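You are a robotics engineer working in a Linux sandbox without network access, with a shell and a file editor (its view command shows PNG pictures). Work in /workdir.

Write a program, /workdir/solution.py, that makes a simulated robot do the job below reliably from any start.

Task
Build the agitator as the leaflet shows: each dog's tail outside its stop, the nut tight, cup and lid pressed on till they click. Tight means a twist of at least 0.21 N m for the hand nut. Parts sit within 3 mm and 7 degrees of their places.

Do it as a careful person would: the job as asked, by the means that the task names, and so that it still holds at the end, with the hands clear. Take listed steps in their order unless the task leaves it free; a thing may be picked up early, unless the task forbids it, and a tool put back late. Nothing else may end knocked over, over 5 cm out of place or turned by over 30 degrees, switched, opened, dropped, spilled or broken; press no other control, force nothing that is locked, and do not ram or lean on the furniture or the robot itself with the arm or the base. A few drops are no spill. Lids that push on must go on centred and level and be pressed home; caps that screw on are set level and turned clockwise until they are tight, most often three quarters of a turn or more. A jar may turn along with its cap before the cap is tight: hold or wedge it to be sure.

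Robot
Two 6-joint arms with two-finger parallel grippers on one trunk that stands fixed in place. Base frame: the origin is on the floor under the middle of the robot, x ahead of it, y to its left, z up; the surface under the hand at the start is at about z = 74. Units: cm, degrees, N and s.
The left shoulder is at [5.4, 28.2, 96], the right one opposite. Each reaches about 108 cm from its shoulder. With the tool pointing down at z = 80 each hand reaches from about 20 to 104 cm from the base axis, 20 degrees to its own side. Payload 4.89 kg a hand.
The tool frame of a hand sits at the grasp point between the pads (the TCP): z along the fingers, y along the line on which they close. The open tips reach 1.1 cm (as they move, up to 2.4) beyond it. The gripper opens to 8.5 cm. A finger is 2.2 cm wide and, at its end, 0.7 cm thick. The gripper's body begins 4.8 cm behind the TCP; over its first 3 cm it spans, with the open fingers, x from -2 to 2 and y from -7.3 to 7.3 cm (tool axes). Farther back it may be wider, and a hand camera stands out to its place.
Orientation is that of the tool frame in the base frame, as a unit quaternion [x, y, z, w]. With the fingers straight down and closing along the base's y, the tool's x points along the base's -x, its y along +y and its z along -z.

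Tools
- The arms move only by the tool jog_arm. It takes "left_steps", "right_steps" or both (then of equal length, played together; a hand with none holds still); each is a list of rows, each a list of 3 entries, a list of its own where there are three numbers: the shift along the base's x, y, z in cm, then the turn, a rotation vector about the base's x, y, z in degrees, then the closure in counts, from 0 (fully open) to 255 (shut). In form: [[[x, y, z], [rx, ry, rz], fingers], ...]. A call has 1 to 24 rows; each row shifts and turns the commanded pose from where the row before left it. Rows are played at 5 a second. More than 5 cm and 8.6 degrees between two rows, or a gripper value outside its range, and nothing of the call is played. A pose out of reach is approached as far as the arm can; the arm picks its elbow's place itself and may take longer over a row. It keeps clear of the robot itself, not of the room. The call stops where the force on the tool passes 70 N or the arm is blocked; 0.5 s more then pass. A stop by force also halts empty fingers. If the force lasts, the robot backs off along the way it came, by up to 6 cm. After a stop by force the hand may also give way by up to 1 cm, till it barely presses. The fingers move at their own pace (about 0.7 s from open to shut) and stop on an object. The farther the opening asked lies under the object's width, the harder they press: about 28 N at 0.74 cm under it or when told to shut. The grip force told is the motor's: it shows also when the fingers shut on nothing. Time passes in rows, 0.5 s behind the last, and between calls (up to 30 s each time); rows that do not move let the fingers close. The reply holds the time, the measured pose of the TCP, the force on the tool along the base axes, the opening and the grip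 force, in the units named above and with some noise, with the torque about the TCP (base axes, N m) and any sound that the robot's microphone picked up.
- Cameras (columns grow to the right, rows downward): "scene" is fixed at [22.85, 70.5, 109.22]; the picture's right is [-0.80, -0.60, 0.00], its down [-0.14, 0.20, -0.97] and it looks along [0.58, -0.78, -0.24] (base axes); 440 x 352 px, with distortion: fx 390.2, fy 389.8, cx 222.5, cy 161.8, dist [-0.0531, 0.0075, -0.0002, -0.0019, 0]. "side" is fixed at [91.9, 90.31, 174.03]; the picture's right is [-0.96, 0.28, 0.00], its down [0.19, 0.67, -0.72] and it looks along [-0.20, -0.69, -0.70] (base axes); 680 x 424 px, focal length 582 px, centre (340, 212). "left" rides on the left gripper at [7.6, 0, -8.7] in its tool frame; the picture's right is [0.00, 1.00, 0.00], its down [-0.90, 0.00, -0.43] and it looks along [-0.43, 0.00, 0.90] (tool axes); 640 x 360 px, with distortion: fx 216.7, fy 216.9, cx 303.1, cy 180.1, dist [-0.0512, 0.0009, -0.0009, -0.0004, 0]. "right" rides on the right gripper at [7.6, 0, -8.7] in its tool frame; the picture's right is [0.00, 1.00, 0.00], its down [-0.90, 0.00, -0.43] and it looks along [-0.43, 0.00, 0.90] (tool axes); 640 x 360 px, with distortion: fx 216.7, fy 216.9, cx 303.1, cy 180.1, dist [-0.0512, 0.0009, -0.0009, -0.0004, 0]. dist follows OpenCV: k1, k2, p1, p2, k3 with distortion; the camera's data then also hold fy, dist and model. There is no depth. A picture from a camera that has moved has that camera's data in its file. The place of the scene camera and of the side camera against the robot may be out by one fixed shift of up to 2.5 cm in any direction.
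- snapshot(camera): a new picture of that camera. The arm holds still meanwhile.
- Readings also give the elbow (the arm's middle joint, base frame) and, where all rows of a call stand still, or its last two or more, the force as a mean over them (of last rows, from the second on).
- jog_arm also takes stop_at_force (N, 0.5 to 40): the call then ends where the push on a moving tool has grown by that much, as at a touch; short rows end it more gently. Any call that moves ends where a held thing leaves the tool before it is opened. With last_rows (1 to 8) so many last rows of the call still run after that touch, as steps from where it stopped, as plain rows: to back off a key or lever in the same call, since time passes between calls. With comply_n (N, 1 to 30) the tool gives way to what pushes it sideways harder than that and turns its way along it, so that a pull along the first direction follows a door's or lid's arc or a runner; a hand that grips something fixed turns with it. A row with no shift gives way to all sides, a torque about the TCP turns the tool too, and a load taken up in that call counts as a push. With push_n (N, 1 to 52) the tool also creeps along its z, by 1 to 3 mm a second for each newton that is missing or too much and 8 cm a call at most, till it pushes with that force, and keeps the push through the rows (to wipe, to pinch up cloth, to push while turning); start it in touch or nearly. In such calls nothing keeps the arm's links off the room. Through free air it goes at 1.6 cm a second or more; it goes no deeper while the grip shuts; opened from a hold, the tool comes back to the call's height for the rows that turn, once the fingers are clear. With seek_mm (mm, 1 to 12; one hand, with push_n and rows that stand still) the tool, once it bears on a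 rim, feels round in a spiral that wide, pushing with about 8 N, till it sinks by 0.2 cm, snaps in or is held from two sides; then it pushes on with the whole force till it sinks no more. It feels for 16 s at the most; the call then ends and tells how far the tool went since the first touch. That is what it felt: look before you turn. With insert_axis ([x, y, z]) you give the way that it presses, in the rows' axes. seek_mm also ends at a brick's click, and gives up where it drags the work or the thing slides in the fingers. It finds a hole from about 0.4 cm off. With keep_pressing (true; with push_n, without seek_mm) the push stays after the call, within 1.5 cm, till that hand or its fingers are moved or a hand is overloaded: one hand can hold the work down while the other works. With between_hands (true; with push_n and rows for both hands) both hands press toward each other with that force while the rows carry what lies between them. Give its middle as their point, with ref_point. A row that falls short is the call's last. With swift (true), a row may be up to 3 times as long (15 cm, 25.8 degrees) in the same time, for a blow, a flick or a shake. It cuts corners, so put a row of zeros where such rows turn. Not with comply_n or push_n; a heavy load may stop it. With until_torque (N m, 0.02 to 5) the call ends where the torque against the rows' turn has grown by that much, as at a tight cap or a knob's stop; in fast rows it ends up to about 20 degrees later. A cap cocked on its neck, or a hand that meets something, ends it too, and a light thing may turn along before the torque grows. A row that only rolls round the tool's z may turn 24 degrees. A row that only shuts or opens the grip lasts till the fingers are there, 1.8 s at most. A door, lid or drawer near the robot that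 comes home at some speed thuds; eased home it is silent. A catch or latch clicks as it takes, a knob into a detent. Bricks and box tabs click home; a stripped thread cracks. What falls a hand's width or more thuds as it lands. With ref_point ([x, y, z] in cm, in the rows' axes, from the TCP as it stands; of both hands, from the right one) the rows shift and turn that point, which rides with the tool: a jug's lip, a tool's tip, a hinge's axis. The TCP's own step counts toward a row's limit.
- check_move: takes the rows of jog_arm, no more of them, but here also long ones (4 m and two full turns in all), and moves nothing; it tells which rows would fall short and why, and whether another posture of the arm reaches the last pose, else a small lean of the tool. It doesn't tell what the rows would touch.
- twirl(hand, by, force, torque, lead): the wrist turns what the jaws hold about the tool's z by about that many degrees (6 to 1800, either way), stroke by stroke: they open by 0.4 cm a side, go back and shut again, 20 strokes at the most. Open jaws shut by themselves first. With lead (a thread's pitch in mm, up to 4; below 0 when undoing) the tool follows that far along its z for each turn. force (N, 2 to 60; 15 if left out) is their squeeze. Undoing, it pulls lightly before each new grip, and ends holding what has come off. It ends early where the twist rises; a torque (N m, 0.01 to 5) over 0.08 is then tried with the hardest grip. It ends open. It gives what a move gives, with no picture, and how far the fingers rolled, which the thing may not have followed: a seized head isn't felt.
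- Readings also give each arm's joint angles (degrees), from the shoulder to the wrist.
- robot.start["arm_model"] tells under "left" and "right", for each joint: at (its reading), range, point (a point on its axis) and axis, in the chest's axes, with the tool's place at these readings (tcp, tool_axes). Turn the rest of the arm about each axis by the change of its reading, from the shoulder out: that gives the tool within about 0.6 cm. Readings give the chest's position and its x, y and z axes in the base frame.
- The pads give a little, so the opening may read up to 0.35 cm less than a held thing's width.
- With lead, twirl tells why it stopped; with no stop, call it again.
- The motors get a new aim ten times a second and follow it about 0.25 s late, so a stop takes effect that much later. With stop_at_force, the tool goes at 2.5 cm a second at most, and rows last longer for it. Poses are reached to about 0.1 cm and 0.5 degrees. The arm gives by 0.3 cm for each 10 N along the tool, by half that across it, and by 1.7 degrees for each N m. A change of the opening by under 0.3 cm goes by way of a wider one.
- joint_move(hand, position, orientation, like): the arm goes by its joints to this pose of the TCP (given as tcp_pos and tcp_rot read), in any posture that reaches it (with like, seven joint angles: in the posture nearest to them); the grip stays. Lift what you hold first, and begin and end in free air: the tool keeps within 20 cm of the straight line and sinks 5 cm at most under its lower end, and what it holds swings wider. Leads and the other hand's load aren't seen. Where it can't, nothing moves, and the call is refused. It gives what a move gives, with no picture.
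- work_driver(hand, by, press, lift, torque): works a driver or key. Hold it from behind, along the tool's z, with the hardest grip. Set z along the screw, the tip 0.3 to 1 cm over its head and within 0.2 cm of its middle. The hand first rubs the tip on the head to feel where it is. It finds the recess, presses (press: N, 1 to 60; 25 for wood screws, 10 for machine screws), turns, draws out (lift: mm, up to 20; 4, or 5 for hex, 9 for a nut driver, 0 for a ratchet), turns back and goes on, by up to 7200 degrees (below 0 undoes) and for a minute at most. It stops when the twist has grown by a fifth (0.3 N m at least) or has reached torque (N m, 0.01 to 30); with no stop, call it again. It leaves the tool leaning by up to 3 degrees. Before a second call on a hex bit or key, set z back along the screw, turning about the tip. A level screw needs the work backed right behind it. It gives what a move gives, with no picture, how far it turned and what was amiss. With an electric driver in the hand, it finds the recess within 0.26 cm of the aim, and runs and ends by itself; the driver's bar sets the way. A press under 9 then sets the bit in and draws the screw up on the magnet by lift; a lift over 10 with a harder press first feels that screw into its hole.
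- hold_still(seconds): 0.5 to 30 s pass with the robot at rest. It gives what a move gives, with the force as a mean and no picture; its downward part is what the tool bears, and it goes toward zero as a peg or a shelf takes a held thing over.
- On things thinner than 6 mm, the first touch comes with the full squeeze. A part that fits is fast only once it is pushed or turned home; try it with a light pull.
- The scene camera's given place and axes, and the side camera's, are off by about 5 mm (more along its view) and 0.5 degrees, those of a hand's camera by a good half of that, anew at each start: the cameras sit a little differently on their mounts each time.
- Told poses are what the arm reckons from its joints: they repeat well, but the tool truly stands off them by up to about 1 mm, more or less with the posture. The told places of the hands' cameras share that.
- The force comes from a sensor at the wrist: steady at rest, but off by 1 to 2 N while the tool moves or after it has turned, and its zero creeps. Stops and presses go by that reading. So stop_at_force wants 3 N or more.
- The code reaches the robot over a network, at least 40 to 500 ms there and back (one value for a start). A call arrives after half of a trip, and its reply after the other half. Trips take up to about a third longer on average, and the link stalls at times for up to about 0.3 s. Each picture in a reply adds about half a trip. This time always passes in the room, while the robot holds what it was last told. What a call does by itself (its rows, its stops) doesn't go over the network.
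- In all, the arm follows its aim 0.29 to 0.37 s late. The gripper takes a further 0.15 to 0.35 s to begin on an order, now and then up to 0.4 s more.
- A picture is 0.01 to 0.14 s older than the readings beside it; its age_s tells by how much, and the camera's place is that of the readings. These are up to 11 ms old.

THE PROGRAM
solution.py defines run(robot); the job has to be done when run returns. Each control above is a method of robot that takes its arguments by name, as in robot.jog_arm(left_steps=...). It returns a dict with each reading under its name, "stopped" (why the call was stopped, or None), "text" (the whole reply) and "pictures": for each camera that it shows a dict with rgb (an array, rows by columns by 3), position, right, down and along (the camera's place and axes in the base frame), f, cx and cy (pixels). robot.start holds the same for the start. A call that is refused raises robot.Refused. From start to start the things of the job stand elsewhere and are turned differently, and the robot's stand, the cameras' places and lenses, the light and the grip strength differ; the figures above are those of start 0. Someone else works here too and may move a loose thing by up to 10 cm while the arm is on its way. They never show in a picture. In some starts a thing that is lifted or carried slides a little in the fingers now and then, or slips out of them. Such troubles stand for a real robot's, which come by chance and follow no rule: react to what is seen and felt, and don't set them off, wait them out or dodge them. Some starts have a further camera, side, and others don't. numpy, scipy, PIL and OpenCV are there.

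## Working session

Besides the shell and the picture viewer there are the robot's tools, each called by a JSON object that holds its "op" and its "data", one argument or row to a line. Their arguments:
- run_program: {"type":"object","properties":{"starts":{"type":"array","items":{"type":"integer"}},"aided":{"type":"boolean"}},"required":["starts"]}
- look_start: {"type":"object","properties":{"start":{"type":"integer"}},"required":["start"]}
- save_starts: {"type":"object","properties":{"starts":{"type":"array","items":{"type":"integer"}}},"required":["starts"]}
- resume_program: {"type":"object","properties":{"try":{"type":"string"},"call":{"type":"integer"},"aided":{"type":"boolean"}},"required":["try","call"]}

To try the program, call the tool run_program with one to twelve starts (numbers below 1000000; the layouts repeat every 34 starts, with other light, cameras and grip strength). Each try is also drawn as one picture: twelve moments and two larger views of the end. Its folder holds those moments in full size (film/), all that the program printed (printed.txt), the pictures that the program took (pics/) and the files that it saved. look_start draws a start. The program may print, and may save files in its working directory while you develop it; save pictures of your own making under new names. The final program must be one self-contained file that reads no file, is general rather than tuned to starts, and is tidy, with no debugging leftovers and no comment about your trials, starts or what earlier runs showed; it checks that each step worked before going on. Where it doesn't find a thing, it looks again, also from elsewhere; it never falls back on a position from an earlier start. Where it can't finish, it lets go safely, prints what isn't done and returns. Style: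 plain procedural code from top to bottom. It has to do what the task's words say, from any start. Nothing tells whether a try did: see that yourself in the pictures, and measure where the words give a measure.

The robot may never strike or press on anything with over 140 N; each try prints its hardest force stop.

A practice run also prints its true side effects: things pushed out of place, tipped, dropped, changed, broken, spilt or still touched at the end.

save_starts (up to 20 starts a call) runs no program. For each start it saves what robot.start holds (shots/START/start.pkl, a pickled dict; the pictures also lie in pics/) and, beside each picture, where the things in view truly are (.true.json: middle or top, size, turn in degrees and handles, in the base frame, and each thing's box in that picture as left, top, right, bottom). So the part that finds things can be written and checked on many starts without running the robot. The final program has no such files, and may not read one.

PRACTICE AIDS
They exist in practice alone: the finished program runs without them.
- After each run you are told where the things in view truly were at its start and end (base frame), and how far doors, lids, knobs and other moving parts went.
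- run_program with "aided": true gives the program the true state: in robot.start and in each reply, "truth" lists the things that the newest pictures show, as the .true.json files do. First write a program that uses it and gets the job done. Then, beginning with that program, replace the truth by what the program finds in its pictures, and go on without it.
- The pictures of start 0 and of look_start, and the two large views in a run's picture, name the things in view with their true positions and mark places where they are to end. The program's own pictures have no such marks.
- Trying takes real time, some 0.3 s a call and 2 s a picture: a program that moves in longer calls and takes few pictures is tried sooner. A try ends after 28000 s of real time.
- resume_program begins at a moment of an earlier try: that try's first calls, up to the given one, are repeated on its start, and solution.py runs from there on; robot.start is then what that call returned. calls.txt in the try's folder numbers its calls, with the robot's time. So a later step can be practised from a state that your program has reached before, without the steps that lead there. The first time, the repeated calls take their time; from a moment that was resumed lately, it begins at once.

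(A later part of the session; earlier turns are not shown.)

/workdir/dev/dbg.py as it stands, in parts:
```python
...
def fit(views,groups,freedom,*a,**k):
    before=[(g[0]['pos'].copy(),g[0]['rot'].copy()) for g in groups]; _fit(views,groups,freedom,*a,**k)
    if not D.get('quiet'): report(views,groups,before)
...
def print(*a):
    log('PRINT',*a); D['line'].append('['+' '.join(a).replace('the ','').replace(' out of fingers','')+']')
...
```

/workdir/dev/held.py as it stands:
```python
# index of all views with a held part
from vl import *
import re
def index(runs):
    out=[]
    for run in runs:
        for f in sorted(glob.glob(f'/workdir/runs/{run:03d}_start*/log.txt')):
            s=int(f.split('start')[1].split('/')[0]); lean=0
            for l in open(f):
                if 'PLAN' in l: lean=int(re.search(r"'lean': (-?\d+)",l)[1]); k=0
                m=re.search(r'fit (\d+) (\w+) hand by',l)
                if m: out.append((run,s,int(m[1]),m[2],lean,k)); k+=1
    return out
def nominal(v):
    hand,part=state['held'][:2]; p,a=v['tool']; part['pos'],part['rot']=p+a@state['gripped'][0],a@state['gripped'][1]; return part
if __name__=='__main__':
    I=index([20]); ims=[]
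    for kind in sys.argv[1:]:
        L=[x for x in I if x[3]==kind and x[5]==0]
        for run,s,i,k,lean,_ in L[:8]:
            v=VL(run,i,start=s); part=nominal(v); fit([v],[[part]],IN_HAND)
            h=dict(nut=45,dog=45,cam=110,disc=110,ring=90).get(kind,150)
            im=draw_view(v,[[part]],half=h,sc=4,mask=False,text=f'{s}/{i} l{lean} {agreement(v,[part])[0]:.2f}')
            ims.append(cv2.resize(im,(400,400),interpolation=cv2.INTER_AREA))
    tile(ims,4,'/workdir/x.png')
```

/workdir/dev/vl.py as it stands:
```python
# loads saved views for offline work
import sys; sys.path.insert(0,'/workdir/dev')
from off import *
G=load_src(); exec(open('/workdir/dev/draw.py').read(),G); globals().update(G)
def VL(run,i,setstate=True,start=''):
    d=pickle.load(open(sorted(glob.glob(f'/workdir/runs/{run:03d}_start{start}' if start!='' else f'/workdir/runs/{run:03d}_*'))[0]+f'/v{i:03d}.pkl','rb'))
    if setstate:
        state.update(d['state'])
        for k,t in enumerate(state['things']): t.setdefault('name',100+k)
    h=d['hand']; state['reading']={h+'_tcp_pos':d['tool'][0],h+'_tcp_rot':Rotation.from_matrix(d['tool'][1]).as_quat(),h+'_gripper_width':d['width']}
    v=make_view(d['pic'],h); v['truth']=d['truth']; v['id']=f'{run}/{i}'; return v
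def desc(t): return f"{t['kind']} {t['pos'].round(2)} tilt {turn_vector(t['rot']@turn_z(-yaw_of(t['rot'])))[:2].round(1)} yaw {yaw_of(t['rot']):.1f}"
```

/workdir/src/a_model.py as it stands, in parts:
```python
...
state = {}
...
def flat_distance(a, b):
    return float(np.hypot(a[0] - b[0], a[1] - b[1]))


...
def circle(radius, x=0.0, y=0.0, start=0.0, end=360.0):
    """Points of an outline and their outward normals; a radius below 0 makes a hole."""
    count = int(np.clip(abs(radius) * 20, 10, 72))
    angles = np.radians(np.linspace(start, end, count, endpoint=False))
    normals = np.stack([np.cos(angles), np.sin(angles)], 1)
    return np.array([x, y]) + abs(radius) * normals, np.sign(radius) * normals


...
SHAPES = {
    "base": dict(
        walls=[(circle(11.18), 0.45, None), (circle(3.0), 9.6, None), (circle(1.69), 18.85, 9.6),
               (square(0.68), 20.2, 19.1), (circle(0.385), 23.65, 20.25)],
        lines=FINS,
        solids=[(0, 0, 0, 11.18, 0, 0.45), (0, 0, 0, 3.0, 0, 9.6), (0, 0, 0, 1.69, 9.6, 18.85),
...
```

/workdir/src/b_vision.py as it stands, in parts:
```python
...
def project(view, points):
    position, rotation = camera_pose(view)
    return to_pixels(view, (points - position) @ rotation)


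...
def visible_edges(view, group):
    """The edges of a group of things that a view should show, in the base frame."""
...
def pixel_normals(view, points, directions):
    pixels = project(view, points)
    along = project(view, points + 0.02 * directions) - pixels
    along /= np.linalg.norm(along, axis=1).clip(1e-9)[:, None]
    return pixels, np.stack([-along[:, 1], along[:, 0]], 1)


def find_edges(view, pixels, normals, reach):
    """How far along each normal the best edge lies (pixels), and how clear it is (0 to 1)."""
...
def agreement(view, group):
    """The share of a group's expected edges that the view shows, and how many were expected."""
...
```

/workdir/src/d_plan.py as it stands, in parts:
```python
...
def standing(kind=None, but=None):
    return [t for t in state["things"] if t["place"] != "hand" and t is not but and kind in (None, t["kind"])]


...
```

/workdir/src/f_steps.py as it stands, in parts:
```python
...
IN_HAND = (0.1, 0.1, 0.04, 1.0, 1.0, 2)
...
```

View /workdir/x.png

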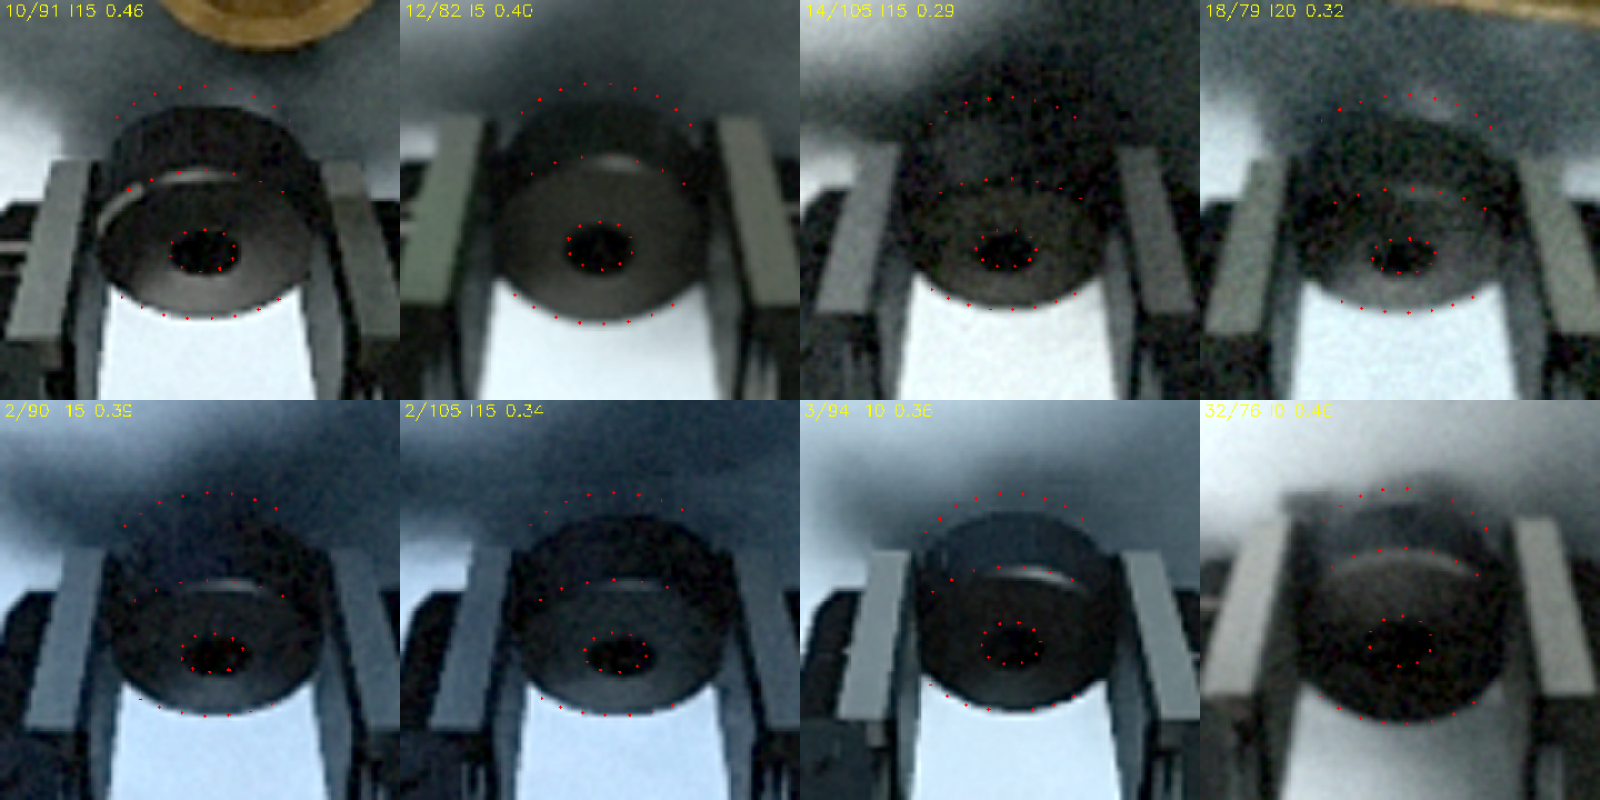

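```bash
cd /workdir && cat > dev/cal.py <<'E'
from held import *
import copy
I=index([20])
W=dict(ring=[[2.88,.85,0.0],[-1.81,.85,0.0]],auger=[[4.38,9.65,8.2],[-4.0,9.65,8.5],[-1.73,8.5,None]],
 disc=[[3.69,1.0,None],[1.25,2.15,1.0],[-.41,2.18,None]],nut=[[1.39,1.5,0.4],[-.4,1.5,None]],cup=[[4.73,8.45,0.0],[-4.41,8.45,5.4]],lid=[[4.745,.88,None],[1.3,2.3,.88]])
kind=sys.argv[1]; w=W[kind]
if len(sys.argv)>2: w=eval(sys.argv[2])
def setw(w): SHAPES[kind]['walls']=[(circle(r),t,b) for r,t,b in w]
data=[]
for run,s,i,k,lean,n in I:
    if k==kind and n<2:
        v=VL(run,i,start=s); part=nominal(v); data.append((v,part,dict(state)))
        if n==0:
            for j in (1,2):
                v=VL(run,i-j,start=s); part=min(standing(kind),key=lambda p:flat_distance(p['pos'],v['tool'][0])); data.append((v,part,dict(state)))
print(len(data),'views')
def refit():
    for v,p,st in data:
        state.update(st); fit([v],[[p]],IN_HAND if p['place']=='hand' else (.3,.3,.04,0,0,0))
def edge(j,which):
    # mean offset of one edge, as change of radius and height
    r,t,b=w[j]; A=[];y=[];c=[]
    for v,p,st in data:
        state.update(st); setw(w); pts,dirs=visible_edges(v,[p]); loc=(pts-p['pos'])@p['rot']
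        sel=(abs(np.hypot(*loc[:,:2].T)-abs(r))<.02)&(abs(loc[:,2]-(t if which==1 else b))<.01)
        if sel.sum()<3: continue
        pts,dirs,loc=pts[sel],dirs[sel],loc[sel]; px,nm=pixel_normals(v,pts,dirs); o,cl=find_edges(v,px,nm,3)
        rad=(loc*[1,1,0]/abs(r))@p['rot'].T
        A.append(np.stack([((project(v,pts+.01*d)-px)*nm).sum(1)/.01 for d in (rad,p['rot'][:,2])],1)); y.append(o); c.append(cl)
    if not A: return
    A,y,c=np.vstack(A),np.concatenate(y),np.concatenate(c); x=np.zeros(2)
    for _ in range(8):
        wt=c/(1+((y-A@x)/.7)**2); x=np.linalg.solve(A.T@(A*wt[:,None])+np.eye(2)*200,A.T@(wt*y))
    print('  wall',w[j],'top' if which==1 else 'bottom','n',len(y),'clear %.2f'%c.mean(),'good %.2f'%np.mean(c*np.exp(-.5*((y-A@x)/.7)**2)),'dr,dz',x.round(2))
setw(w); refit()
for j in range(len(w)):
    edge(j,1)
    if w[j][2] is not None: edge(j,2)
a=[]
for v,p,st in data: state.update(st); a.append(agreement(v,[p])[0])
print(kind,'agreement',np.mean(a).round(2),np.percentile(a,[0,10,50]).round(2))
E
cd dev && (python cal.py nut; python cal.py ring; python cal.py auger) > /tmp/a.txt & cd /workdir/dev && (python cal.py disc; python cal.py cup; python cal.py lid) > /tmp/b.txt; wait; cat /tmp/a.txt /tmp/b.txt
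```

```text
39 views
  wall [1.39, 1.5, 0.4] top n 812 clear 0.81 good 0.66 dr,dz [ 0. -0.]
  wall [1.39, 1.5, 0.4] bottom n 397 clear 0.71 good 0.62 dr,dz [-0.   -0.01]
  wall [-0.4, 1.5, None] top n 390 clear 0.68 good 0.59 dr,dz [0.02 0.08]
nut agreement 0.57 [0.3  0.4  0.59]
51 views
  wall [2.88, 0.85, 0.0] top n 2413 clear 0.93 good 0.80 dr,dz [-0.01  0.  ]
  wall [2.88, 0.85, 0.0] bottom n 1224 clear 0.77 good 0.71 dr,dz [-0.01 -0.01]
  wall [-1.81, 0.85, 0.0] top n 1836 clear 0.97 good 0.68 dr,dz [-0.08 -0.06]
  wall [-1.81, 0.85, 0.0] bottom n 650 clear 0.99 good 0.86 dr,dz [0.02 0.02]
ring agreement 0.68 [0.49 0.55 0.69]
48 views
  wall [4.38, 9.65, 8.2] top n 2668 clear 0.90 good 0.66 dr,dz [ 0.   -0.01]
  wall [4.38, 9.65, 8.2] bottom n 1244 clear 0.82 good 0.57 dr,dz [-0.01 -0.04]
  wall [-4.0, 9.65, 8.5] top n 2672 clear 0.94 good 0.71 dr,dz [0.01 0.02]
  wall [-4.0, 9.65, 8.5] bottom n 1578 clear 0.95 good 0.68 dr,dz [ 0.01 -0.  ]
  wall [-1.73, 8.5, None] top n 1588 clear 0.89 good 0.66 dr,dz [-0.   -0.01]
auger agreement 0.64 [0.21 0.24 0.76]
42 views
  wall [3.69, 1.0, None] top n 2448 clear 0.91 good 0.72 dr,dz [0.01 0.01]
  wall [1.25, 2.15, 1.0] top n 830 clear 0.86 good 0.57 dr,dz [-0.03  0.01]
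  wall [1.25, 2.15, 1.0] bottom n 422 clear 0.82 good 0.69 dr,dz [0.04 0.06]
  wall [-0.41, 2.18, None] top n 420 clear 0.97 good 0.87 dr,dz [ 0.01 -0.  ]
disc agreement 0.67 [0.47 0.58 0.67]
32 views
  wall [4.73, 8.45, 0.0] top n 1628 clear 0.92 good 0.68 dr,dz [0.01 0.02]
  wall [4.73, 8.45, 0.0] bottom n 810 clear 0.91 good 0.75 dr,dz [0.01 0.01]
  wall [-4.41, 8.45, 5.4] top n 1623 clear 0.94 good 0.78 dr,dz [-0.01 -0.01]
  wall [-4.41, 8.45, 5.4] bottom n 925 clear 0.90 good 0.79 dr,dz [-0.    0.02]
cup agreement 0.7 [0.27 0.49 0.74]
28 views
  wall [4.745, 0.88, None] top n 1688 clear 0.98 good 0.87 dr,dz [ 0.   -0.01]
  wall [1.3, 2.3, 0.88] top n 551 clear 0.87 good 0.62 dr,dz [-0.01  0.01]
  wall [1.3, 2.3, 0.88] bottom n 290 clear 0.81 good 0.64 dr,dz [-0.04  0.08]
lid agreement 0.73 [0.5  0.6  0.76]
```

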